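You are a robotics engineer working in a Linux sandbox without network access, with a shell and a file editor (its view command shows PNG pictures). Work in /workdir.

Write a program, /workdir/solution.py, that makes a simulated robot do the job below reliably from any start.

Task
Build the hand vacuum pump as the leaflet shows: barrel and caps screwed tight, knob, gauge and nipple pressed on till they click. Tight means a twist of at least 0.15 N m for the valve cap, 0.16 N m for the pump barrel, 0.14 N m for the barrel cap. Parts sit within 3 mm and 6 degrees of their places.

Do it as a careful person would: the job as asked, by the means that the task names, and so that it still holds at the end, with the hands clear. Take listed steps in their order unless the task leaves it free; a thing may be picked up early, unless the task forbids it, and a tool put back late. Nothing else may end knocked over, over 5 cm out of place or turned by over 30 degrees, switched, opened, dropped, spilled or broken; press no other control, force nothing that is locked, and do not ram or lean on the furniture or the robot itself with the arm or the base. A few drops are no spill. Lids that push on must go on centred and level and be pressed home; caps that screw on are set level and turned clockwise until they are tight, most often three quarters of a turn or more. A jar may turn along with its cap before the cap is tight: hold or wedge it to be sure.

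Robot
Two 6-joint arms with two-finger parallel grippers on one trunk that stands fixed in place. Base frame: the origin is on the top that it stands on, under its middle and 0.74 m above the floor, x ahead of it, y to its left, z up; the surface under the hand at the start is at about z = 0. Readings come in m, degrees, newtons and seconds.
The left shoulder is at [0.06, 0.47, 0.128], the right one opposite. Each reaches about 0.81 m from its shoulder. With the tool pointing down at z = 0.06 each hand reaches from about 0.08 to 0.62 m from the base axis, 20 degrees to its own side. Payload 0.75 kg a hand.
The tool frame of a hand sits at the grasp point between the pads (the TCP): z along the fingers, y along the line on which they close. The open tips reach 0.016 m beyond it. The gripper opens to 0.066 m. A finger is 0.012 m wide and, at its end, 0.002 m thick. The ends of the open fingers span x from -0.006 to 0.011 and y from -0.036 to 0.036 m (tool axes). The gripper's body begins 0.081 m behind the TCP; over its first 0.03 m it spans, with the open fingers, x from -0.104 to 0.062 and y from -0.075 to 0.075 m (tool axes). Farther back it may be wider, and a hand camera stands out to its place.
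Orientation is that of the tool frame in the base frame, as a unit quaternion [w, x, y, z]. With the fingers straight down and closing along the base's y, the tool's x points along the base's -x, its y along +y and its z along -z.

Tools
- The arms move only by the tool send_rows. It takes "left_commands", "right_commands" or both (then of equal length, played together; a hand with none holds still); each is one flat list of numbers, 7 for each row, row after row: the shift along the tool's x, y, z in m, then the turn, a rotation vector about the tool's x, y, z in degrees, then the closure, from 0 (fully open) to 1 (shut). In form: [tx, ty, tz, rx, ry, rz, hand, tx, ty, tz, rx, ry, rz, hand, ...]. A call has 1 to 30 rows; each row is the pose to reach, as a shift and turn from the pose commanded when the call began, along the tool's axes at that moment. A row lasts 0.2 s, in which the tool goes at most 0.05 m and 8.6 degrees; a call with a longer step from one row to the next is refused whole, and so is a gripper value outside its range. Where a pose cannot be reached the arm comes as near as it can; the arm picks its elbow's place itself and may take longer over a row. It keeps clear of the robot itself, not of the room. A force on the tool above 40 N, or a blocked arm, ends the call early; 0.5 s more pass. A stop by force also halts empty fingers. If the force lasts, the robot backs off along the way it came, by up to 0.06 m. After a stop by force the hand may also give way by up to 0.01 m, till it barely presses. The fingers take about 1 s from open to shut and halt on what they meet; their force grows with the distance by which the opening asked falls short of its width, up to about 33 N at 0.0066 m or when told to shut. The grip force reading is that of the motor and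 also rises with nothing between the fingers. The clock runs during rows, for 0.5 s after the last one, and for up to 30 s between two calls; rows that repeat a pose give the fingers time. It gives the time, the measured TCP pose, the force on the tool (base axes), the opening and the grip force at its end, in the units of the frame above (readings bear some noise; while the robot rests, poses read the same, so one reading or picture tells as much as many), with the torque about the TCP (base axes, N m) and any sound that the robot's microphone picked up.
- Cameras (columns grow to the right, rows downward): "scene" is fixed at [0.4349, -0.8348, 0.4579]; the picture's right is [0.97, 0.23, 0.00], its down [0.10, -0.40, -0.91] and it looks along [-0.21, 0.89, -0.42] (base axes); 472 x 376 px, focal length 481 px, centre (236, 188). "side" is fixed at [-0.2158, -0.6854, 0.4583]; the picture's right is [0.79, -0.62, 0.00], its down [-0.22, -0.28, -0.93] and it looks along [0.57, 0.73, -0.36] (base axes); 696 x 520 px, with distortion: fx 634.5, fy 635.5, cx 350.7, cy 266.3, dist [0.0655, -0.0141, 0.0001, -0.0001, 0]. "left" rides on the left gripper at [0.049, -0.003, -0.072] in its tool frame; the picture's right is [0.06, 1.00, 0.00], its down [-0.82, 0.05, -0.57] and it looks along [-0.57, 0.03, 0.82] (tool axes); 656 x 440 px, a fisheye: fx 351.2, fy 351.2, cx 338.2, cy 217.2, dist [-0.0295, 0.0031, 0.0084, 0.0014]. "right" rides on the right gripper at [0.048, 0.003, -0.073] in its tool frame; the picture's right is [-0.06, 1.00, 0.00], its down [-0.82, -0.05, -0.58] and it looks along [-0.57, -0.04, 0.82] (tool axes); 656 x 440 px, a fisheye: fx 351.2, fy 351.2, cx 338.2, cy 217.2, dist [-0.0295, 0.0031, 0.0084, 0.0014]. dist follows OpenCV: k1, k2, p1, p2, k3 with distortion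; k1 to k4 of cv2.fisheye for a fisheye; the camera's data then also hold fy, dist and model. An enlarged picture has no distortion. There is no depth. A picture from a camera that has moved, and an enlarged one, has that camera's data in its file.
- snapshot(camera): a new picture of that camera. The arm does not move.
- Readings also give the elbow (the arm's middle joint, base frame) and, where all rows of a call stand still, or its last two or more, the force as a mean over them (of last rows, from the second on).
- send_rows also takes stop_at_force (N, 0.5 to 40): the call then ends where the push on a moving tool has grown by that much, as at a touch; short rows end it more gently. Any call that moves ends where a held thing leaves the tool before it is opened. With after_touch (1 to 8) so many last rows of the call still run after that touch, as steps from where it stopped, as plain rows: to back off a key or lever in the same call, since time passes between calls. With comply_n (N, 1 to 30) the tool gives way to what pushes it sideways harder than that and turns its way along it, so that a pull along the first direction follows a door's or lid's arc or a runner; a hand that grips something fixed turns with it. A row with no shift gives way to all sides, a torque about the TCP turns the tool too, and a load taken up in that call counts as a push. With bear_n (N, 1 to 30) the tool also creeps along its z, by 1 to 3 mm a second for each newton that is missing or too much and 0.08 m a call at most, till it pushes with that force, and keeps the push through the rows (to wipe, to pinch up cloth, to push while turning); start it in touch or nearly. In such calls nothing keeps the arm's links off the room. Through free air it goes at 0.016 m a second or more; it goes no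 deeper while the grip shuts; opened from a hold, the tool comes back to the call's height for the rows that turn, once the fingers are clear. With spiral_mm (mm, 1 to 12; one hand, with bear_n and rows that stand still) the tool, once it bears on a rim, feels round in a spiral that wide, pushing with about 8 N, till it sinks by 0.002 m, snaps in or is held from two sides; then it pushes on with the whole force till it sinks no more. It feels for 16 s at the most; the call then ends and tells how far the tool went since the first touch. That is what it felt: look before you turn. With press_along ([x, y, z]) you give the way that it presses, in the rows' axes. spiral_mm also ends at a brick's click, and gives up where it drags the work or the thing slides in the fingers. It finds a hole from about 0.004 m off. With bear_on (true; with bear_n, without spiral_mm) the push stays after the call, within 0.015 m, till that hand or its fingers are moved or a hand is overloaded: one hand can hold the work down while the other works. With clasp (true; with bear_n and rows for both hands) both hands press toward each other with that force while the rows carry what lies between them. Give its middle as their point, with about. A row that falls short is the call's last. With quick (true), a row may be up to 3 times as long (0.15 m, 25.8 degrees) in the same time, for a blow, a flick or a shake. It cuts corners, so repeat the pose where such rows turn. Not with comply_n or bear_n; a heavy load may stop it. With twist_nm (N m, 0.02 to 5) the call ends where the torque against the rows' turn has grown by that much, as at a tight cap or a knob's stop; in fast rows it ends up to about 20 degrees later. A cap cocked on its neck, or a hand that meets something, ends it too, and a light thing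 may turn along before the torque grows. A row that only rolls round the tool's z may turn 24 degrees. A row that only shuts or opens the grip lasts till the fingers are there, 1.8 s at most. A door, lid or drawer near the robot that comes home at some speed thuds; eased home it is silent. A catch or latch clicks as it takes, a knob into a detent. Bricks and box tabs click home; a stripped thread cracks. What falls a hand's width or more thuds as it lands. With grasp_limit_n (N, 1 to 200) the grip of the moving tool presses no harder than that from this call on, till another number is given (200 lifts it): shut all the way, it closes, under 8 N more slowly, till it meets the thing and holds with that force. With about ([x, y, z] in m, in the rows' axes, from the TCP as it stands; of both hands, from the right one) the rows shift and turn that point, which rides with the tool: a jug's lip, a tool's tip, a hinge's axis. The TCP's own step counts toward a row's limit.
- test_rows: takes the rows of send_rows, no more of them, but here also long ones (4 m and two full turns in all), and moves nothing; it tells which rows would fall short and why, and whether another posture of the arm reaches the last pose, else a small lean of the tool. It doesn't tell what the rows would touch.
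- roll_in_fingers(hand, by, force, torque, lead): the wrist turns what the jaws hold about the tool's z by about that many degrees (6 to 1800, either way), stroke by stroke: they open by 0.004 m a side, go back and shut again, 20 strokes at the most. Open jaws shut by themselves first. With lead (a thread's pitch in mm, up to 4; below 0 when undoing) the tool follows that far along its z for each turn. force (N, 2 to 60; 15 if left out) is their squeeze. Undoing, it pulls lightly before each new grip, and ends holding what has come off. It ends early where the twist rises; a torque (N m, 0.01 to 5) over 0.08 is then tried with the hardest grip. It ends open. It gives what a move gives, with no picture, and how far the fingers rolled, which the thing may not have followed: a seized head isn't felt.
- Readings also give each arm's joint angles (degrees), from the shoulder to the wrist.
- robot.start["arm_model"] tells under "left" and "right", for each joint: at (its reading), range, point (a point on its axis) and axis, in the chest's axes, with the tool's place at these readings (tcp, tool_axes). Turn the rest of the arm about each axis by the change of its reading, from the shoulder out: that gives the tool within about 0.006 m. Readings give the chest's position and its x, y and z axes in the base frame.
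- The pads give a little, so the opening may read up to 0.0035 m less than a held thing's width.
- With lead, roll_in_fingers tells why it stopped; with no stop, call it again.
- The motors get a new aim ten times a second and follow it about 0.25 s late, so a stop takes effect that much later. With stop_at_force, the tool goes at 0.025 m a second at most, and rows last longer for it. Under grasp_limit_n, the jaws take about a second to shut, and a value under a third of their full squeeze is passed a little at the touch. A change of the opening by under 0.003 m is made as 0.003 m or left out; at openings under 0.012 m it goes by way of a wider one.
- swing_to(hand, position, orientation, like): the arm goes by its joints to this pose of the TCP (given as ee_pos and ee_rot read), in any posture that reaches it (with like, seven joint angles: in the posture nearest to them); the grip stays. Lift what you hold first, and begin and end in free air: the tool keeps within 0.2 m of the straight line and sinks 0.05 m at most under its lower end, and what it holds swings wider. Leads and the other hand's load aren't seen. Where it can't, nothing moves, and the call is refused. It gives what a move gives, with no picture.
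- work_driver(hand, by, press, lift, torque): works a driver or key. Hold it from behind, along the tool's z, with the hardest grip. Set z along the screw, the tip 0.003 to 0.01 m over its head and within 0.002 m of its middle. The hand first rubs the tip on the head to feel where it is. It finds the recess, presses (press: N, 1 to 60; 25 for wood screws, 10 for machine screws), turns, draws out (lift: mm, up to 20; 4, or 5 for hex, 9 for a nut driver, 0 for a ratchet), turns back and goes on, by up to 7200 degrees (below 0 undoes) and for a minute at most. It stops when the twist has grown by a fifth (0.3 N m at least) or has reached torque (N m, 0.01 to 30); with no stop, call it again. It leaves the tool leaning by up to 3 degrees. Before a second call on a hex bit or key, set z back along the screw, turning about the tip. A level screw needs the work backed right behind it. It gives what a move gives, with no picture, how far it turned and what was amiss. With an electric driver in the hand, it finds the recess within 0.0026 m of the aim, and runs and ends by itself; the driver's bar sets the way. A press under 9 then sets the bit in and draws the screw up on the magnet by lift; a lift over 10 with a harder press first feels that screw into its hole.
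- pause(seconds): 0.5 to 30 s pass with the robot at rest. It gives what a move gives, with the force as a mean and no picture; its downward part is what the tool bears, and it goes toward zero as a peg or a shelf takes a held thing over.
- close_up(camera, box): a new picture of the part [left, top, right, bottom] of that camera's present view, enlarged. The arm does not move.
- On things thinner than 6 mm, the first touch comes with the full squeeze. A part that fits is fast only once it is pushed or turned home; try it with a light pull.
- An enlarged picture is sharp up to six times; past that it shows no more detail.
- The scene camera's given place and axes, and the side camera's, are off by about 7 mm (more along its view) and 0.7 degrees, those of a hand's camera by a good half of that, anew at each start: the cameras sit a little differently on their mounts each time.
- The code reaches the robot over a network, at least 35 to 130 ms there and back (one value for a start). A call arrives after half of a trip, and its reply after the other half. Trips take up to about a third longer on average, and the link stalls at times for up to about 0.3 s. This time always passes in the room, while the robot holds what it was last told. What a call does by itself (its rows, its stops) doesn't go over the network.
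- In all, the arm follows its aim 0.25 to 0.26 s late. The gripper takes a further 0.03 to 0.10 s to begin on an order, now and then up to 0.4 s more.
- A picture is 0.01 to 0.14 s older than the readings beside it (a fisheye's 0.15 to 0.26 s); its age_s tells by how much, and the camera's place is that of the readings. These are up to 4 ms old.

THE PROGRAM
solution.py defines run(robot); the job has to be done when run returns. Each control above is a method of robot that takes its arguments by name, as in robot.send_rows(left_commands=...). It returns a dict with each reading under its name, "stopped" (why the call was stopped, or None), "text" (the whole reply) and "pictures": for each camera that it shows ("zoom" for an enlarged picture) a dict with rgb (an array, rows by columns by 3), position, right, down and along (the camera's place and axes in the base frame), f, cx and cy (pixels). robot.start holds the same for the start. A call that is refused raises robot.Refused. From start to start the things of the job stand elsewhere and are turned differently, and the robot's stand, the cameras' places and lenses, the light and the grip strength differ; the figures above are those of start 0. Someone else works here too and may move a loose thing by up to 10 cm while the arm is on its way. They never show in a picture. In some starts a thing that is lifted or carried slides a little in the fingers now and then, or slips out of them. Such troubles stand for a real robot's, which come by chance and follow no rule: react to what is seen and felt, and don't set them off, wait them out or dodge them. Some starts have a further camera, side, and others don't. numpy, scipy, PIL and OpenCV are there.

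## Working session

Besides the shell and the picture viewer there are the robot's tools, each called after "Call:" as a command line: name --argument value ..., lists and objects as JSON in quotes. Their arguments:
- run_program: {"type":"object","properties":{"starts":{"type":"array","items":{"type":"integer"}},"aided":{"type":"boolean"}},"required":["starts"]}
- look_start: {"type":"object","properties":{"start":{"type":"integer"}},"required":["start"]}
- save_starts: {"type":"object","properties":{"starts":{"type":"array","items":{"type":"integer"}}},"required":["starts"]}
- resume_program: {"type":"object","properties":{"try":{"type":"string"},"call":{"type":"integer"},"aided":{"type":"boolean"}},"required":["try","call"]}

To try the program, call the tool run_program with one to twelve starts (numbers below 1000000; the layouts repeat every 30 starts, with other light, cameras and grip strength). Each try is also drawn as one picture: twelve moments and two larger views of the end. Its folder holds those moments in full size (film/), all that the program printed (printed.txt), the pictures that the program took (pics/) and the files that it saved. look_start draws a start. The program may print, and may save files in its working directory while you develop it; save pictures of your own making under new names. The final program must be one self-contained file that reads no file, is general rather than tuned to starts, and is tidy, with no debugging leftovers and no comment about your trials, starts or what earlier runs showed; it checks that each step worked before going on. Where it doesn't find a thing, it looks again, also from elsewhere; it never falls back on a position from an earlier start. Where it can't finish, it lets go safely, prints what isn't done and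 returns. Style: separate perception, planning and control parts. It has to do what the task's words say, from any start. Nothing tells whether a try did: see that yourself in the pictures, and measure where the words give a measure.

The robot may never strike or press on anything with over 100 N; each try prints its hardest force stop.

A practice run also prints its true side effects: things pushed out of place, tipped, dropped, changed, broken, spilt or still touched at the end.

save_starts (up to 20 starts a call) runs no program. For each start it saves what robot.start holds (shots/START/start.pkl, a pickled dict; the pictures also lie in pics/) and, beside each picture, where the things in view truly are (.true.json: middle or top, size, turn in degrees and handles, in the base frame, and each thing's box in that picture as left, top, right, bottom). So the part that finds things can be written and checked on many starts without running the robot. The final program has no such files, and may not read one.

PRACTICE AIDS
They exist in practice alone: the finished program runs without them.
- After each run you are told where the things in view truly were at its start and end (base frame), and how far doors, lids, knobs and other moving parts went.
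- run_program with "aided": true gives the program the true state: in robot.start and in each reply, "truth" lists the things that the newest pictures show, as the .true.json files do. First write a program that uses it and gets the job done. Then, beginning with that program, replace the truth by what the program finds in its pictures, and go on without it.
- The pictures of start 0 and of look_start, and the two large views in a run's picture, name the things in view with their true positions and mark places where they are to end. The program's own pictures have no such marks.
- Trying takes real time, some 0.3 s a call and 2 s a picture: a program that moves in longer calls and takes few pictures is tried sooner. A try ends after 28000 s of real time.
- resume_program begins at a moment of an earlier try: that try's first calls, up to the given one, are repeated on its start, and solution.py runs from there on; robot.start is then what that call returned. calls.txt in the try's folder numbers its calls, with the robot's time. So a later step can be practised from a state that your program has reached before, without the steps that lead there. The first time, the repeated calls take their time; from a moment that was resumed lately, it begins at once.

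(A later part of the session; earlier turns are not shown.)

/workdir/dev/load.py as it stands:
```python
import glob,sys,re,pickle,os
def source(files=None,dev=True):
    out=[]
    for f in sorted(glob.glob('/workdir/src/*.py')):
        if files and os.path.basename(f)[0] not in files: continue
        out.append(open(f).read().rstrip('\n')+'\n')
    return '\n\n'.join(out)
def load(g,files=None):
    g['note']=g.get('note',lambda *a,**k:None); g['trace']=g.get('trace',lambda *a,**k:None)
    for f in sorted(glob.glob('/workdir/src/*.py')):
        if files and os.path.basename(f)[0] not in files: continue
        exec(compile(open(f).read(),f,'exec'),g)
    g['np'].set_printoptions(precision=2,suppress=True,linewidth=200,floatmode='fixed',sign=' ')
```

```bash
cd /workdir; cat src/c_robot.py src/d_perception.py
```

```text
# ======================================================================================
# The robot: its arms' kinematics and its hands' shape
# ======================================================================================

FULL_OPENING = 66 * MM
POINTING_DOWN = np.diag([-1.0, 1.0, -1.0])
PAD = 8 * MM        # from the TCP to the middle of the fingers' ends, and from there to their tips


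def hand_axes(azimuth, pitch):
    """Fingers that close level and point down, leaning by the pitch toward the azimuth."""
    angles = np.stack(np.broadcast_arrays(azimuth, -np.asarray(pitch)), -1)
    return Rotation.from_euler("ZY", angles).as_matrix() @ POINTING_DOWN


def azimuth_of(tool):
    return np.arctan2(-tool[0, 1], tool[1, 1])


def pitch_of(tool):
    return np.arctan2(-tool[2, 0], -tool[2, 2])


def fingertip_drop(pitch):
    """How far the fingers' lowest corner lies under the middle of their ends."""
    return PAD * np.cos(pitch) + 7 * MM * abs(np.sin(pitch))


def backed(tools, distance):
    return tools @ pose(-UP * distance)


class Chain:
    """An arm's joints: waist, shoulder, elbow, forearm roll, wrist and roll.  All zero is stretched ahead."""
    AXES = np.eye(3)[[2, 1, 1, 0, 1, 0]]
    STRETCHED = np.array([[0.0, 0, 1], [0, 1, 0], [-1, 0, 0]])
    LOWEST = np.array([-170, -150, 24, -110, 22, -168]) * DEG
    HIGHEST = np.array([170, -12, 150, 110, 120, 168]) * DEG

    def __init__(self, start, side):
        model = start["arm_model"][side]
        joints = np.array([model["point"][1], model["point"][3], model["point"][5], model["tcp"]])
        self.shoulder = joints[0] + start["chest position"]
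        self.outward = np.sign(self.shoulder[1])
        self.upper_arm, self.forearm, self.hand = norm(np.diff(joints, axis=0), axis=1)

    def forward(self, joints):
        """The tool's pose, and how it shifts and turns with each joint."""
        axes, point, hinges, points = np.eye(3), self.shoulder, [], []
        for angle, axis, link in zip(joints, self.AXES, (0, self.upper_arm, 0, self.forearm, 0, self.hand)):
            hinges.append(axes @ axis)
            points.append(point)
            axes = axes @ rotation(axis * angle)
            point = point + axes[:, 0] * link
        return pose(point, axes @ self.STRETCHED), np.hstack([np.cross(hinges, point - np.array(points)), hinges]).T

    def joints(self, tools):
        """The joint angles for tool poses; out of reach, the elbow's angle is zero."""
        wrist = tools[..., :3, 3] - self.hand * tools[..., :3, 2] - self.shoulder
        waist, span = np.arctan2(wrist[..., 1], wrist[..., 0]), norm(wrist, axis=-1)
        elbow = np.arccos(np.clip((span ** 2 - self.upper_arm ** 2 - self.forearm ** 2)
                                  / (2 * self.upper_arm * self.forearm), -1, 1))
        shoulder = -np.arcsin(wrist[..., 2] / span) - np.arctan2(
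            self.forearm * np.sin(elbow), self.upper_arm + self.forearm * np.cos(elbow))
        forearm = Rotation.from_euler("ZY", np.stack([waist, shoulder + elbow], -1)).as_matrix()
        rest = np.swapaxes(forearm, -1, -2) @ tools[..., :3, :3] @ self.STRETCHED.T
        return np.stack([waist, shoulder, elbow, np.arctan2(rest[..., 1, 0], -rest[..., 2, 0]),
                         np.arccos(np.clip(rest[..., 0, 0], -1, 1)),
                         np.arctan2(rest[..., 0, 1], rest[..., 0, 2])], -1)

    def leeway(self, tools):
        """How far the joint nearest to its limit is from it; below zero where a pose can't be taken."""
        joints = self.joints(tools)
        return np.minimum(joints - self.LOWEST, self.HIGHEST - joints).min(-1)

    def elbow_swing(self, tools):
        """How far the upper arm's outer corner stands out to the side, beyond the shoulder."""
        joints = self.joints(tools)
        return self.outward * self.upper_arm * np.cos(joints[..., 1] - 11.3 * DEG) * np.sin(joints[..., 0])

    def forearm_points(self, tools):
        """Points on the underside of the wrist and the forearm."""
        waist, shoulder = self.joints(tools).T[:2, :, None]
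        elbow = self.shoulder + self.upper_arm * (heading(waist[:, 0]) * np.cos(shoulder) - UP * np.sin(shoulder))
        wrist = tools[:, :3, 3] - self.hand * tools[:, :3, 2]
        return np.linspace(wrist, elbow, 10, axis=1) - 45 * MM * UP

    def bearing(self, points):
        offsets = np.asarray(points) - self.shoulder
        return np.arctan2(offsets[..., 1], offsets[..., 0])


def finger_section(depth):
    """A finger's least x, greatest x and thickness, at a depth behind its tip."""
    knuckle = 7 * MM * (depth > 72 * MM)
    return -6 * MM - 0.1 * depth, 11 * MM + 0.1 * depth + knuckle, 3 * MM + 0.45 * depth


def hand_hides(points, eye, opening):
    """Which points lie behind the fingers, as seen from the hand's camera (all in the tool frame)."""
    rays = points - eye
    reach = np.minimum(1, 0.13 / norm(rays, axis=-1))
    hidden = np.zeros(points.shape[:-1], bool)
    for share in np.linspace(0.1, 1, 40):
        x, y, z = np.moveaxis(eye + rays * (reach * share)[..., None], -1, 0)
        least, greatest, thickness = finger_section(16 * MM - z)
        beside = abs(y) - opening / 2
        hidden |= ((z < 18 * MM) & (x > least - 2 * MM) & (x < greatest + 2 * MM)
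                   & (beside > -0.5 * MM) & (beside < thickness + 2 * MM))
    return hidden


@functools.lru_cache(maxsize=32)
def hand_points(opening):
    """Points on the fingers, the rail, the wrist and the cameras' housings, in the tool frame."""
    points = []
    for depth in np.linspace(0, 97 * MM, 11):
        flare, thickness = min(0.25 * depth, 16 * MM), min(finger_section(depth)[2], 40 * MM)
        points += [(x, side * (opening / 2 + y), 16 * MM - depth) for side in (-1, 1)
                   for x in np.linspace(-6 * MM - flare, 11 * MM + flare, 3) for y in (0, thickness)]
    boxes = [((-32, 28), (-75, 75), (-111, -81)), ((-35, 35), (-35, 35), (-220, -111)),
             ((-116, -50), (-25, 25), (-160, -92)), ((35, 62), (-13, 13), (-105, -59))]
    for box in boxes:
        grid = [np.linspace(least, greatest, (greatest - least) // 22 + 2) for least, greatest in box]
        points += [np.array(point) * MM for point in itertools.product(*grid)
                   if any(value in ends for value, ends in zip(point, box))]
    return np.array(points)
# ======================================================================================
# Perception
# ======================================================================================

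# Ranges of tint (green to purple), warmth (blue to orange) and brightness.
COLOURS = {
    "green": ((-1, -0.06), (-0.2, 0.13), (0, 255)),
    "red": ((0.15, 1), (0.1, 1), (0, 255)),
    "blue": ((-0.04, 1), (-1, -0.07), (0, 255)),
    "brass": ((-0.25, -0.03), (0.27, 1), (0, 255)),
    "orange": ((0.03, 0.15), (0.33, 1), (0, 255)),
    "cream": ((-0.07, -0.01), (0, 0.18), (90, 255)),
    "steel": ((-0.03, 0.03), (-0.04, 0.15), (70, 255)),
    "coil": ((-0.03, 0.03), (-0.04, 0.15), (40, 210)),
    "white": ((-0.03, 0.02), (-0.05, 0.1), (120, 255)),
    "black": ((-0.04, 0.04), (-0.05, 0.15), (0, 105)),
}
VIVID = {"green", "red", "blue", "brass"}


def likeness(colour, rgb):
    """How much picture values look like a named colour, from 0 to 1."""
    red, green, blue = np.moveaxis(rgb, -1, 0)
    total = red + green + blue
    traits = (red - 2 * green + blue) / (total + 24), (red - blue) / (total + 24), total / 3
    result = 1
    for trait, (least, most), fade in zip(traits, COLOURS[colour], (0.05, 0.07, 40)):
        result = result * ramp(np.minimum(trait - least, most - trait), -fade, 0)
    return result


def sample(image, pixels):
    values = cv2.remap(image, pixels.reshape(-1, pixels.shape[-2], 2).astype(np.float32), None, cv2.INTER_LINEAR)
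    return values.reshape(pixels.shape[:-1] + image.shape[2:])


class View:
    """A picture of a hand's camera.  The calibration gives it the poses of its tool and its camera."""

    def __init__(self, picture, side, joints, read_tool, opening):
        self.rgb = picture["rgb"].astype(np.float32)
        self.side, self.joints, self.opening = side, joints, opening
        axes = orthonormal(np.array([picture["right"], picture["down"], picture["along"]]).T)
        self.mount = inv(read_tool) @ pose(picture["position"], axes)
        self.focus = np.array([picture["f"], picture.get("fy", picture["f"])])
        self.centre = np.array([picture["cx"], picture["cy"]]) - 0.5
        self.size = np.array(self.rgb.shape[1::-1])
        self.fisheye = np.r_[1, picture["dist"]] if picture.get("model") == "fisheye" else None
        self.tool = self.camera = None

    @property
    def eye(self):
        return self.camera[:3, 3]

    def pixels(self, points):
        local = apply(inv(self.camera), points)
        if self.fisheye is None:
            return local[..., :2] / np.maximum(local[..., 2:], 1e-4) * self.focus + self.centre
        aside = np.maximum(norm(local[..., :2], axis=-1, keepdims=True), 1e-9)
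        angle = np.minimum(np.arctan2(aside, local[..., 2:]), 1.4)
        return local[..., :2] / aside * angle * np.polyval(self.fisheye[::-1], angle ** 2) * self.focus + self.centre

    def shows(self, points, blockers=()):
        """Which points are in the picture and behind neither the fingers nor one of the blockers."""
        pixels, back = self.pixels(points), inv(self.tool)
        shown = ((pixels > 3) & (pixels < self.size - 4)).all(-1)
        shown[shown] = ~hand_hides(apply(back, points[shown]), apply(back, self.eye), self.opening)
        for blocker in blockers:
            shown[shown] = ~blocker.hides(points[shown], self.eye)
        return shown

    def crossings(self, marks):
        """The pixels of outline points, and the outward ways across the outline in the picture."""
        pixels = self.pixels(marks.points)
        across = unit(self.pixels(marks.points + 1e-4 * marks.along) - pixels)[:, ::-1] * [1, -1]
        outward = self.pixels(marks.points + 1e-4 * marks.outward) - pixels
        return pixels, across * np.where((outward * across).sum(1, keepdims=True) < 0, -1, 1)

    def grain(self, blur=0.7):
        """The edges' doubled directions in the picture, of length 1 where they are clear."""
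        light = np.log(cv2.GaussianBlur(self.rgb, (0, 0), blur) + 20)
        dx, dy = cv2.Sobel(light, -1, 1, 0) / 8, cv2.Sobel(light, -1, 0, 1) / 8
        xx, xy, yy = (cv2.GaussianBlur(product.sum(2), (0, 0), blur) for product in (dx * dx, dx * dy, dy * dy))
        return np.stack([xx - yy, 2 * xy], -1) / (xx + yy + (0.021 / blur) ** 2)[..., None]

    def edges_across(self, pixels, across, colours, reach):
        """The offsets and strengths of the edges within reach of each point, on its way across."""
        grain = max(1.0, reach / 10)
        offsets = np.arange(-np.ceil(reach / grain) - 3, np.ceil(reach / grain) + 3.1, 0.5) * grain
        path = pixels[:, None] + offsets[:, None] * across[:, None]
        aside = (across[:, ::-1] * [grain, -grain])[:, None]
        rgb = sum(sample(self.rgb, path + k * aside) for k in (-1, 0, 1)) / 3
        light = (rgb / 255) ** 2.2
        change = norm(light[:, 7:-3] - light[:, 3:-7], axis=2)
        before, peak, after = change[:, :-2], change[:, 1:-1], change[:, 2:]
        inside, outside = rgb[:, 2:-10], rgb[:, 10:-2]
        contrast = norm(rgb[:, 8:-4] - rgb[:, 4:-8], axis=2)
        strength = contrast / (contrast + 8 + 0.1 * (inside + outside).mean(2))
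        for colour in () if self.fisheye is None else VIVID.intersection(colours):
            own = colours == colour
            strength[own] *= likeness(colour, inside[own]) * (1 - 0.9 * likeness(colour, outside[own]))
        is_edge = (peak >= before) & (peak > after)
        refined = grain / 4 * (before - after) / np.minimum(before - 2 * peak + after, -1e-9)
        return offsets[6:-6] + refined * is_edge, strength ** 2 * is_edge


@dataclass
class Fit:
    pose: np.ndarray
    information: np.ndarray     # about small motions in the fitted thing's own frame
    support: float              # the share of its visible outline that has an edge under it
    length: int                 # the number of outline points in view


def fit_outline(view, thing, guess, prior, reaches, blockers=(), start=None):
    """Moves a thing from a guessed pose, or from a better start, till its outline lies on the picture's edges.
    The prior is the guess's covariance; the edges are sought within ever shorter reaches (mm)."""
    fitted, stiffness = guess if start is None else start, inv(prior)
    for reach in np.array(reaches) * MM:
        marks = thing.outline(apply(inv(fitted), view.eye))
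        marks = marks[view.shows(apply(fitted, marks.points), blockers)].thinned(600)
        if len(marks) < 12:
            return Fit(guess, stiffness, 0.0, 0)
        placed = marks.moved(fitted)
        pixels, across = view.crossings(placed)
        slopes = np.stack([((view.pixels(placed.points + 1e-5 * axis) - pixels) * across).sum(1) / 1e-5
                           for axis in fitted[:3, :3].T], 1)
        slopes = np.hstack([slopes, np.cross(marks.points, slopes)])
        reach = max(2.5, reach * view.focus[0] / np.median(norm(placed.points - view.eye, axis=1)))
        offsets, strengths = view.edges_across(pixels, across, marks.colour, reach)
        so_far, change = motion_vector(inv(guess) @ fitted), np.zeros(6)
        for spread in np.geomspace(reach / 2, reach / 4, 5):
            weights = strengths * np.exp(-0.5 * ((offsets - (slopes @ change)[:, None]) / spread) ** 2)
            total = weights.sum(1)
            wanted, trust = (weights * offsets).sum(1) / (total + 1e-9), total / (total + 0.05)
            weighted = slopes.T * trust / (2 * spread) ** 2
            information = weighted @ slopes + stiffness
            change = np.linalg.solve(information, weighted @ wanted - stiffness @ so_far)
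        fitted = fitted @ motion(change)
    trace('fit', view=view, pixels=view.pixels(apply(fitted, marks.points)), trust=trust, colour=marks.colour)  #DEV
    return Fit(fitted, information, trust.mean(), len(marks))


def resemblance(view, body, blockers=()):
    """How well the picture's edges and colours match those of a body, from 0 to 1."""
    outline, spots = (marks[view.shows(marks.points, blockers)] for marks in (body.outline(view.eye), body.spots(view.eye)))
    if len(outline) < 12 or not len(spots):
        return 0.0
    pixels, across = view.crossings(outline)
    x, y = across.T
    blur = max(0.7, 0.22 * MM * view.focus[0] / norm(body.middle - view.eye))
    edges = (sample(view.grain(blur), pixels[None])[0] * np.stack([x * x - y * y, 2 * x * y], 1)).sum(1).mean()
    rgb = sample(view.rgb, view.pixels(spots.points)[None])[0]
    colours = sum(likeness(name, rgb[spots.colour == name]).sum() for name in set(spots.colour)) / len(spots)
    trace('resemblance', edges=edges, colours=colours)  #DEV
    return edges * min(1, colours / 0.55)


def spread_of(shifts, turns):
    """A covariance from spreads in mm and in degrees."""
    return np.diag(np.r_[np.broadcast_to(shifts, 3) * MM, np.broadcast_to(turns, 3) * DEG] ** 2)


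class Ground:
    """A view, carried onto a level plane under its camera."""
    TILE = 48 * MM
    SHIFTS = np.stack(np.meshgrid(*[np.arange(-TILE / 2, TILE / 2, 1.5 * MM)] * 2), -1).reshape(-1, 2)

    def __init__(self, view, height, cell):
        self.view, self.height, self.cell = view, height, cell
        reach = max(0.3, 1.5 * (view.eye[2] - height))
        self.origin = view.eye[:2] - reach
        steps = np.arange(0, 2 * reach, cell)
        x, y = np.meshgrid(self.origin[0] + steps, self.origin[1] + steps)
        self.points = np.stack([x, y, np.full_like(x, height)], -1)
        self.pixels = view.pixels(self.points)
        every = max(1, round(4 * MM / cell))
        shown = view.shows(self.points[::every, ::every]).astype(np.float32)
        self.shown = cv2.resize(shown, x.shape, interpolation=cv2.INTER_NEAREST)
        self.rgb, self.colours = sample(view.rgb, self.pixels), {}

    def colour(self, name):
        if name not in self.colours:
            self.colours[name] = likeness(name, self.rgb) * self.shown
        return self.colours[name]

    def grain(self):
        """The view's grain and, as a third layer, what is shown."""
        return np.dstack([sample(self.view.grain(), self.pixels), np.ones_like(self.shown)]) * self.shown[..., None]

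    def cells(self, points):
        """The cells behind points, for each level shift of theirs."""
        eye = self.view.eye
        scale = ((eye[2] - self.height) / (eye[2] - points[:, 2]))[:, None, None]
        return ((points[:, None, :2] - eye[:2] + self.SHIFTS) * scale + eye[:2] - self.origin) / self.cell

    def best_near(self, shape, place):
        """The score and the pose with which the picture best shows a round body, shifted level from a place."""
        eye = apply(inv(place), self.view.eye)
        outline, spots = appearance(shape, round(np.arccos(eye[2] / norm(eye)) / (4 * DEG)), round(np.log(norm(eye)) / 0.1))
        facing = place @ pose(axes=rotation(UP * np.arctan2(eye[1], eye[0])))
        outline, spots = outline.moved(facing), spots.moved(facing)
        x, y = self.view.crossings(outline)[1].T
        grain = sample(self.grain, self.cells(outline.points))
        shown = grain[..., 2].mean(0)
        edges = ((x * x - y * y) @ grain[..., 0] + 2 * x * y @ grain[..., 1]) / len(outline)
        cells = self.cells(spots.points)
        colours = sum(sample(self.colour(name), cells[spots.colour == name]).sum(0)
                      for name in set(spots.colour)) / len(spots)
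        scores = edges * np.minimum(1, colours / (shown + 1e-6) / 0.7) / np.maximum(shown, 0.85) * (shown > 0.6)
        return scores.max(), pose([*self.SHIFTS[scores.argmax()], 0]) @ place


@functools.cache
def appearance(shape, slant, remoteness):
    """A few outline points and spots of a body, at a slant in steps of 4 degrees and a distance in steps of 10 %."""
    eye = np.exp(0.1 * remoteness) * np.array([np.sin(slant * 4 * DEG), 0, np.cos(slant * 4 * DEG)])
    return shape.outline(eye).thinned(56), shape.spots(eye).thinned(24)


def search_body(ground, shape, stances):
    """The best places for a round body on the ground, in any of the stances, as scores and poses."""
    every, eye = round(ground.TILE / ground.cell), ground.view.eye
    worthwhile = cv2.blur(ground.shown, (every, every))[::every, ::every] > 0.1
    found = [ground.best_near(shape, pose(middle) @ stance) for middle in ground.points[::every, ::every][worthwhile]
             if on_worktop(middle, ground.TILE / 2) and norm(middle[:2] - eye[:2]) < 1.15 * eye[2]
             for stance in stances]
    return sorted(found, key=lambda entry: -entry[0])


def on_worktop(point, margin=0.0):
    return 0.05 - margin < point[0] < 0.56 + margin and abs(point[1]) < 0.58 + margin


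def search_foot(view):
    """Rough poses of the foot, by its green plate and its two rings, the likelier one first."""
    ground = Ground(view, PLATE[2], 4 * MM)
    green, rings = ground.colour("green"), ground.colour("red") - ground.colour("blue")
    x, y = np.meshgrid(*[np.arange(-33, 34) * ground.cell] * 2)
    best = []
    for yaw in np.arange(0, 360, 5) * DEG:
        local = np.stack([x, y, 0 * x], -1) @ rotation(UP * yaw)
        beyond = (abs(local) - PLATE)[..., :2].max(-1)
        on_in, on_out = (norm(local - site, axis=-1) < Foot.RING for site, _ in Foot.RINGS)
        plate, border = (beyond < 0) & ~on_in & ~on_out, (beyond > 0) & (beyond < 16 * MM)
        score = (cv2.filter2D(green, -1, 1.5 * plate - border, borderType=cv2.BORDER_CONSTANT)
                 - cv2.filter2D(ground.shown, -1, 0.5 * plate, borderType=cv2.BORDER_CONSTANT)
                 + cv2.filter2D(rings, -1, 3.0 * on_in - 3.0 * on_out, borderType=cv2.BORDER_CONSTANT))
        cell = np.unravel_index(score.argmax(), score.shape)
        best.append((score[cell] / plate.sum(), yaw, ground.points[cell] * [1, 1, 0]))
    score, yaw, position = max(best, key=lambda entry: entry[0])
    note('search_foot', view.side, round(float(score), 2), position, yaw / DEG)  #DEV
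    return [pose(position, rotation(UP * angle)) for angle in (yaw, yaw + np.pi)] if score > 0.3 else []


class Calibration:
    """A Kalman filter over each arm's joint offsets, each camera's place on its hand, and the foot's pose."""
    JOINTS = {"left": slice(0, 6), "right": slice(12, 18)}
    MOUNT = {"left": slice(6, 12), "right": slice(18, 24)}
    FOOT = slice(24, 27)

    def __init__(self, chains):
        self.chains = chains
        arm = np.r_[np.array([0.7, 0.7, 0.9, 2.2, 2.2, 2.2]) * DEG, [3.5 * MM] * 3, [0.35 * DEG] * 3]
        self.state, self.covariance = np.zeros(27), np.diag(np.r_[arm, arm, 1, 1, 1] ** 2)

    def offsets(self, side):
        return self.state[self.JOINTS[side]]

    @property
    def foot(self):
        x, y, yaw = self.state[self.FOOT]
        return pose((x, y, 0), rotation(UP * yaw))

    @property
    def knows_foot(self):
        return self.covariance[self.FOOT, self.FOOT][0, 0] < 0.1

    def place(self, view):
        view.tool = self.chains[view.side].forward(view.joints + self.offsets(view.side))[0]
        view.camera = view.tool @ motion(self.state[self.MOUNT[view.side]]) @ view.mount
        return view

    def loosen_foot(self, shift, turn):
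        self.covariance[self.FOOT, self.FOOT] += np.diag([shift, shift, turn]) ** 2

    def sensitivity(self, view):
        """How the foot seems to move, in its own frame, with each error of the state."""
        tool, jacobian = self.chains[view.side].forward(view.joints + self.offsets(view.side))
        back, result = inv(self.foot), np.zeros((6, len(self.state)))
        result[:, self.JOINTS[view.side]] = -adjoint(back @ pose(tool[:3, 3])) @ jacobian
        result[:, self.MOUNT[view.side]] = -adjoint(back @ tool)
        result[np.ix_([0, 1, 5], range(24, 27))] = back[:3, :3]
        return result

    def doubt(self, view):
        """The covariance of where the foot will appear in this view."""
        sensitivity = self.sensitivity(view)
        return sensitivity @ self.covariance @ sensitivity.T

    def update(self, view, fit):
        """Takes in a fit of the foot.  One that is far from what was expected tells that the foot has moved."""
        seen, noise = inv(view.camera) @ fit.pose, inv(fit.information) + spread_of(0.3, 0.17)
        miss = motion_vector(inv(self.foot) @ fit.pose)
        surprise = miss @ np.linalg.solve(self.doubt(view) + noise, miss)
        note('foot', view.side, 'support %.2f n %d' % (fit.support, fit.length), 'miss', miss[:3] / MM, miss[3:] / DEG, 'surprise %.0f' % surprise)  #DEV
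        if surprise > 40:
            self.loosen_foot(2 * norm(miss[:2]), 2 * abs(miss[5]))
            self.state[self.FOOT] += [*(fit.pose - self.foot)[:2, 3], miss[5]]
        for joints in self.JOINTS.values():
            self.covariance[joints, joints] += np.eye(6) * (0.02 * DEG) ** 2
        before = self.state.copy()
        for _ in range(4):
            sensitivity = self.sensitivity(view)
            miss = motion_vector(inv(self.foot) @ self.place(view).camera @ seen)
            gain = self.covariance @ sensitivity.T @ inv(self.doubt(view) + noise)
            self.state = before + gain @ (miss + sensitivity @ (self.state - before))
        self.covariance = self.covariance - gain @ sensitivity @ self.covariance
        self.place(view)


@dataclass(eq=False)
class Item(Body):
    """A loose part where it was last seen; it is lost once a look doesn't find it there."""
    part: Part
    lost: bool = False


@dataclass
class Surroundings:
    pillars: np.ndarray         # upright cylinders to keep clear of, as rows of x, y, radius and top
    front: float                # the x from which on the leaflet's stand may rise


class Scene:
    """What is known to be on the table."""
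    FIXTURES = [(-0.02, 0, 0.06, 1), *((0.06, y, radius, top) for y in (-0.47, 0.47)
                                       for radius, top in ((0.11, 0.03), (0.07, 0.2)))]

    def __init__(self, calibration):
        self.calibration, self.foot = calibration, Foot()
        self.items = []
        self.wanted = [step.part for step in STEPS]     # the parts that should lie about
        self.stands = []                                # level places where parts have stood
        self.front = 0.47

    def site(self, step, height, azimuth=0.0):
        """The pose of a part at a step's site."""
        return pose(apply(self.calibration.foot, step.site + UP * height), rotation(UP * azimuth))

    def bodies(self, item=None, step=None):
        """All round things, except an item and what stands at a step's site."""
        built = [Body(body.shape, self.calibration.foot @ body.pose) for body in self.foot.bodies + self.foot.loose_bodies
                 if not step or norm(body.pose[:2, 3] - step.site[:2]) > MM]
        return [other for other in self.items if other is not item] + built * int(self.calibration.knows_foot)

    def surroundings(self, item=None, step=None):
        plate = [(*apply(self.calibration.foot, [x, y, 0])[:2], 42 * MM, PLATE[2])
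                 for x in (-0.068, -0.023, 0.023, 0.068) for y in (-0.029, 0.029) if self.calibration.knows_foot]
        return Surroundings(np.array(self.FIXTURES + plate + [body.pillar for body in self.bodies(item, step)]),
                            self.front)

    def found(self, part):
        return [item for item in self.items if item.part is part and not item.lost]

    def missing(self):
        return [part for part in dict.fromkeys(self.wanted) if len(self.found(part)) < self.wanted.count(part)]

    def is_taken(self, body):
        """Whether the foot or a part that was found is where this body would be."""
        on_plate = (abs(apply(inv(self.calibration.foot), body.middle)) < PLATE + 5 * MM)[:2].all()
        return on_plate or any(norm(item.middle[:2] - body.middle[:2]) < item.shape.radius + body.shape.radius - 4 * MM
                               for item in self.items if not item.lost)

    def take(self, item):
        self.items.remove(item)
        self.wanted.remove(item.part)
        self.stands.append(item.pose[:3, 3])

    def add(self, part, place):
        self.items = [item for item in self.items if not (item.lost and item.part is part)]
        self.items.append(Item(part.shape, place, part))
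```

```bash
cd /workdir; cat src/e_planning.py; cat dev/harness.py dev/sum.sh dev/build.py; ls runs | tail -5; df -h . | tail -1
```

```text
# ======================================================================================
# Planning
# ======================================================================================

TURNS = np.arange(-160, 161, 10) * DEG      # of the hand's azimuth from the arm's bearing
PITCHES = np.array([0, 8, 15, 22, 30, 38, 45, -15, -25, -35]) * DEG
WAYS = list(itertools.product(SIDES, PITCHES))


def hand_poses(positions, azimuths, pitches):
    axes = hand_axes(np.ravel(azimuths), pitches)
    positions = np.reshape(positions, (-1, 3))
    poses = np.tile(np.eye(4), (max(len(axes), len(positions)), 1, 1))
    poses[:, :3, :3], poses[:, :3, 3] = axes, positions
    return poses


def grip_poses(part, bottom, azimuths, pitch):
    """Tool poses that grip an upright part whose bottom is at this point."""
    middle = bottom + UP * (part.grip_height + fingertip_drop(pitch))
    return backed(hand_poses(middle, azimuths, pitch), PAD)


def way_out(part, pitch):
    """How far the open hand backs away from a grip till its fingertips are over the part."""
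    return (part.shape.height - part.grip_height) / np.cos(pitch)


def spread_over(tools, points):
    """Points of the tool frame in the base frame, for each of several tool poses."""
    return points @ np.swapaxes(tools[:, :3, :3], 1, 2) + tools[:, None, :3, 3]


def clearance(points, pillars):
    """For each set of points, its least distance from the pillars."""
    least = np.full(len(points), np.inf)
    for x, y, radius, top in pillars:
        beside = np.maximum(0, np.hypot(points[..., 0] - x, points[..., 1] - y) - radius)
        least = np.minimum(least, np.hypot(beside, np.maximum(0, points[..., 2] - top)).min(1))
    return least


def headroom(points, pillars, margins):
    """For each set of points, how far it stays above the trays' rims and the pillars that it passes within a margin."""
    room = points[..., 2].min(1) - TRAY_RIM
    for x, y, radius, top in pillars:
        over = np.hypot(points[..., 0] - x, points[..., 1] - y) < radius + margins[:, None]
        room = np.minimum(room, np.where(over, points[..., 2] - top, np.inf).min(1))
    return room


def trespass(chain, tools, points, surroundings):
    """How far the hand or the elbow goes to where the leaflet's stand, which leans back, or a wall may be."""
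    return np.maximum.reduce([(points[..., 0] - 0.7 * points[..., 2]).max(1) - surroundings.front,
                              points[..., 0].max(1) - 0.66, abs(points[..., 1]).max(1) - 0.575,
                              chain.elbow_swing(tools) - 0.06, np.zeros(len(tools))])


def strain(chain, tools, opening, surroundings):
    """A cost for each tool pose, which rises near the joints' limits and near things; infinite if it can't be taken."""
    cost, leeway = np.full(len(tools), np.inf), chain.leeway(tools)
    able = leeway > 0
    if able.any():
        tools = tools[able]
        points = spread_over(tools, hand_points(opening))
        room = np.minimum(clearance(points, surroundings.pillars),
                          clearance(chain.forearm_points(tools), surroundings.pillars + [0, 0, 0.035, 0]) + 0.01)
        cost[able] = (0.6 * ramp(leeway[able], 12 * DEG, 0) ** 2 + 3 * ramp(room, 20 * MM, 0) ** 2
                      + (trespass(chain, tools, points, surroundings) / (20 * MM)) ** 2
                      + np.where((room < 3 * MM) | (points[..., 2].min(1) < MM), np.inf, 0))
    return cost


def share_in_view(view, tools, points):
    """For each tool pose, the share of the points that the camera of this view would show."""
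    local = (points - tools[:, None, :3, 3]) @ tools[:, :3, :3]
    return view.shows(apply(view.tool, local)).mean(1)


def rate_grips(chain, part, bottom, pitch, lift, surroundings):
    """Grips on an upright part from all sides, and what it costs to come, to go and to lift the part."""
    grips = grip_poses(part, bottom, chain.bearing(bottom) + TURNS, pitch)
    away = way_out(part, pitch) + 30 * MM
    stations = grips, backed(grips, away / 2), backed(grips, away), raised(grips, lift), \
        backed(raised(grips, lift), 30 * MM)
    costs = np.max([strain(chain, tools, part.opening, surroundings) for tools in stations], axis=0)
    return grips, costs + 0.05 * TURNS ** 2


def rate_standing(chain, part, bottom, pitch, surroundings):
    """The cost and the azimuth of the best grip on a part that stands free."""
    grips, costs = rate_grips(chain, part, bottom, pitch, 25 * MM, surroundings)
    return costs.min(), azimuth_of(grips[costs.argmin()])


def rate_fitting(chain, lens, step, pitch, scene, item):
    """The cost and the azimuth of the best grip at a step's site, where the camera should see much of the foot."""
    lift = step.clear - step.rest + 8 * MM
    grips, costs = rate_grips(chain, step.part, scene.site(step, step.rest)[:3, 3], pitch, lift,
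                              scene.surroundings(item, step))
    shares = share_in_view(lens, raised(grips, lift), apply(scene.calibration.foot, Foot.SPREAD))
    costs += 1.5 * (1 - shares) ** 2 + 2 * (shares < 0.15) + (pitch / (35 * DEG)) ** 2
    return costs.min(), azimuth_of(grips[costs.argmin()])


@dataclass
class Transfer:
    """One arm takes a part at one azimuth and gives it at another: at the step's site, or at a stand on the way."""
    cost: float
    side: str
    pitch: float
    take: float
    give: float
    stand: np.ndarray = None


def best_transfer(takes, gives):
    return min((Transfer(takes[way][0] + gives[way][0] + 0.4 * way[1] ** 2, *way, takes[way][1], gives[way][1])
                for way in takes), key=lambda transfer: transfer.cost)


def free_stands(scene, item):
    pillars = scene.surroundings(item).pillars
    return [stand for stand in scene.stands if clearance(stand[None, None], pillars)[0] > item.shape.radius + 15 * MM]


def plan_transfer(lenses, step, item, scene):
    """The next move of a part toward its site.  If no arm gets it there well, it goes to a stand first."""
    chains, surroundings = scene.calibration.chains, scene.surroundings(item)

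    def standing_at(bottom):
        return {(side, pitch): rate_standing(chains[side], item.part, bottom, pitch, surroundings)
                for side, pitch in WAYS}

    takes = standing_at(item.pose[:3, 3])
    fits = {(side, pitch): rate_fitting(chains[side], lenses[side], step, pitch, scene, item) for side, pitch in WAYS}
    best, detour = best_transfer(takes, fits), 1.5
    for stand in free_stands(scene, item) if best.cost > min(fits.values())[0] + detour else ():
        there = standing_at(stand)
        first = best_transfer(takes, there)
        first.cost, first.stand = first.cost + best_transfer(there, fits).cost + detour, stand
        best = min(best, first, key=lambda transfer: transfer.cost)
    if best.cost == np.inf:
        raise Trouble(f"no arm can bring the {item.part.name} to its place")
    return best


def plan_pressing(lenses, step, scene):
    """The side, pitch and azimuth with which shut fingers best press on a part at its site."""
    on_top = replace(step, part=step.part.top)
    (cost, azimuth), side, pitch = min(
        (rate_fitting(scene.calibration.chains[side], lenses[side], on_top, pitch, scene, None), side, pitch)
        for side, pitch in WAYS)
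    if cost == np.inf:
        raise Trouble(f"no arm can press on the {step.part.name}")
    return side, pitch, azimuth


@dataclass
class Screwing:
    """Clockwise strokes from the first azimuth down to the last; the hand comes and goes at the entry."""
    cost: float
    side: str
    pitch: float
    first: float
    last: float
    entry: float


def plan_screwing(step, scene):
    bottom, surroundings, plans = scene.site(step, step.rest)[:3, 3], scene.surroundings(step=step), []
    for side, pitch in itertools.product(SIDES, PITCHES[:4]):
        chain = scene.calibration.chains[side]
        grips, entries = rate_grips(chain, step.part, bottom, pitch, 0, surroundings)
        costs = strain(chain, grips, step.part.opening, surroundings)
        for first, last in itertools.combinations(range(len(TURNS))[::-1], 2):
            entry = last + entries[last:first + 1].argmin()
            cost = costs[last:first + 1].max() + entries[entry] + 3 / (TURNS[first] - TURNS[last]) + 4 * pitch
            plans.append(Screwing(cost, side, pitch, *chain.bearing(bottom) + TURNS[[first, last, entry]]))
    best = min(plans, key=lambda plan: plan.cost)
    if best.cost == np.inf:
        raise Trouble(f"no arm can turn the {step.part.name}")
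    return best


def plan_route(chain, start, goal, points, surroundings, step=30 * MM):
    """Poses from start to goal: up, over what is in the way, and down, on the best of several detours."""
    ends = np.array([[*tool[:3, 3], wrapped(azimuth_of(tool) - chain.bearing(tool[:3, 3])), pitch_of(tool)]
                     for tool in (start, goal)])
    difference = ends[1] - ends[0]
    routes = []
    for detour in itertools.product((0, -0.05, 0.05, -0.11, 0.11, -0.2, 0.2), repeat=2):
        length = norm(difference[:3]) + 1.5 * norm(detour)
        shares = np.linspace(0, 1, int(max(length / step, norm(difference[3:]) / (6 * DEG))) + 3)
        bulge = np.sin(np.pi * shares)
        path = ends[0] + shares[:, None] * difference
        path[:, :2] += bulge[:, None] * detour
        tools = hand_poses(path[:, :3], path[:, 3] + chain.bearing(path[:, :3]), path[:, 4])
        margins = 3 * MM + 15 * MM * np.minimum(1, 3 * bulge)
        needed = np.maximum(0, margins - headroom(spread_over(tools, points), surroundings.pillars, margins))
        rise = np.maximum.reduce([needed, np.r_[needed[1:], 0], np.r_[0, needed[:-1]]])
        rise = np.minimum(np.maximum.accumulate(rise), np.maximum.accumulate(rise[::-1])[::-1])
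        tools[:, 2, 3] += rise
        shortfall = max(0, min(0, chain.leeway(start)) - chain.leeway(tools).min())
        beyond = trespass(chain, tools, spread_over(tools, points), surroundings)
        fault = 10 * shortfall + 20 * (beyond.max() - beyond[[0, -1]].max())
        routes.append((length + 2 * rise.max() + fault, shortfall, tools))
        if len(routes) == 1 and not fault and rise.max() < 0.05:
            break
    _, shortfall, tools = min(routes, key=lambda route: route[0])
    if shortfall > 8 * DEG:
        raise Trouble("no way for the arm was found")
    return [*tools[0 if tools[0, 2, 3] > start[2, 3] + MM else 1:-1], tools[-1], goal]


def plan_lookout(chain, lens, points, turns, pitch, heights, surroundings):
    """A pose that shows the points well, turned from the arm's bearing by one of the turns; or None."""
    middle = points.mean(0)
    way = heading(chain.bearing(middle))
    positions = np.array([middle * [1, 1, 0] + way * ahead + np.cross(UP, way) * aside + UP * height
                          for ahead in np.arange(-0.28, 0.15, 0.035) for aside in np.arange(-0.175, 0.18, 0.035)
                          for height in heights])
    tools = np.vstack([hand_poses(positions, chain.bearing(positions) + turn, pitch) for turn in turns])
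    shares = share_in_view(lens, tools, points)
    tools, shares = tools[shares > 0.6], shares[shares > 0.6]
    if not len(tools):
        return None
    costs = (strain(chain, tools, FULL_OPENING, Surroundings(surroundings.pillars + [0, 0, 0.01, 0.02], surroundings.front))
             - shares + 1.5 * norm(tools[:, :3, 3] - middle, axis=1))
    return tools[costs.argmin()] if costs.min() < 0.5 else None


# ---------------- development harness (not part of the final program) ----------------
import pickle as _pickle, time as _time, traceback as _traceback
np.set_printoptions(precision=2, suppress=True, linewidth=220, floatmode='fixed', sign=' ')
_LOG, _TRACE, _FILE = [], [], []
def note(*a):
    if not _FILE: _FILE.append(open('notes.txt', 'w'))
    print(f'[{len(_LOG) - 1}]', *a, file=_FILE[0], flush=True)
def trace(kind, **k):
    if 'view' in k:
        v = k.pop('view'); k['view'] = {n: x for n, x in vars(v).items() if n != 'rgb'}
    _TRACE.append((kind, len(_LOG) - 1, k))
_view_init = View.__init__
def _view_init2(self, picture, *a):
    _view_init(self, picture, *a); self.call = picture.get('call', 0)
View.__init__ = _view_init2
class _Log:
    def __init__(s, robot):
        s.r = robot; s.start = robot.start; s.Refused = robot.Refused; _LOG.append(('start', {}, s.strip(robot.start)))
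    def strip(s, r):
        o = {k: v for k, v in r.items() if k != 'pictures'}
        o['pictures'] = {c: {k: v for k, v in p.items() if k != 'rgb'} for c, p in r.get('pictures', {}).items()}
        return o
    def __getattr__(s, n):
        f = getattr(s.r, n)
        def g(**k):
            t = _time.time(); r = f(**k); o = s.strip(r); o['real'] = _time.time() - t; _LOG.append((n, k, o))
            for p in r.get('pictures', {}).values(): p['call'] = len(_LOG) - 1
            extra = [l for l in r['text'].split('\n') if l and not l.startswith(('time_s', 'left_', 'right_', 'chest', 'left j', 'right j'))]
            if extra and n not in ('snapshot', 'close_up'): note(n, '>>', ' | '.join(extra))
            return r
        return g
def truth(name):
    for n, k, r in _LOG[::-1]:
        if 'truth' in r and r['pictures']:
            return [(t['centre'], t.get('yaw'), t.get('tilt'), t['foot_top_z']) for t in r['truth'] if t['name'] == name]
_run = run
def run(robot):
    t = _time.time()
    try: _run(_Log(robot))
    except Exception: note(_traceback.format_exc()); print('CRASH')
    finally:
        note('END real %.0f s, cpu %.0f s, sim %s' % (_time.time() - t, _time.process_time(), [r['time_s'] for n, k, r in _LOG if 'time_s' in r][-1]))
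        _pickle.dump((_LOG, _TRACE), open('log.pkl', 'wb'))
def nearest_truth(body):
    for n, k, r in _LOG[::-1]:
        if r.get('truth') and r['pictures']:
            t = min(r['truth'], key=lambda t: norm(np.array(t['centre']) - body.middle))
            return 'TRUE %s %s z %.0f tilt %s' % (t['name'], ((body.middle - t['centre']) / MM).round(), t['foot_top_z'][0] / MM, t.get('tilt'))
    return ''
# usage: sum.sh run start [from to] [extra pattern]
f=$(ls -d /workdir/runs/*$1_start$2)/notes.txt
awk -v a=${3:-0} -v b=${4:-99999} '{n=substr($1,2)+0; if (n>=a && n<=b) print}' $f | grep -E "PLAN|PRESS|CAUGHT|TIGHT|CLICK|CHECK|TROUBLE|seated|SCREW|NOT SEEN|surprise ([2-9][0-9]|[0-9]{3})|Error|Trouble|END|UNDONE${5:+|$5}" | sed -E 's/ +/ /g; s/\[ /[/g' | cut -c1-${W:-135}
import sys; sys.path.insert(0,'/workdir/dev')
import load,re
s=load.source()
if 'final' in sys.argv:
    s='\n'.join(l for l in s.split('\n') if not l.endswith('#DEV'))
else:
    s+=open('/workdir/dev/harness.py').read()
    for a in sys.argv[1:]: s+='\n'+open(a).read()
compile(s,'solution.py','exec')
open('/workdir/solution.py','w').write(s); print(len(s.split('\n')),'lines')
028_start38
028_start40
028_start61
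028_start63
028_start65
/dev/vda        252G  2.8G   79G   4% /
```

```bash
cd /workdir; python3 dev/build.py
```

```text
1729 lines
```

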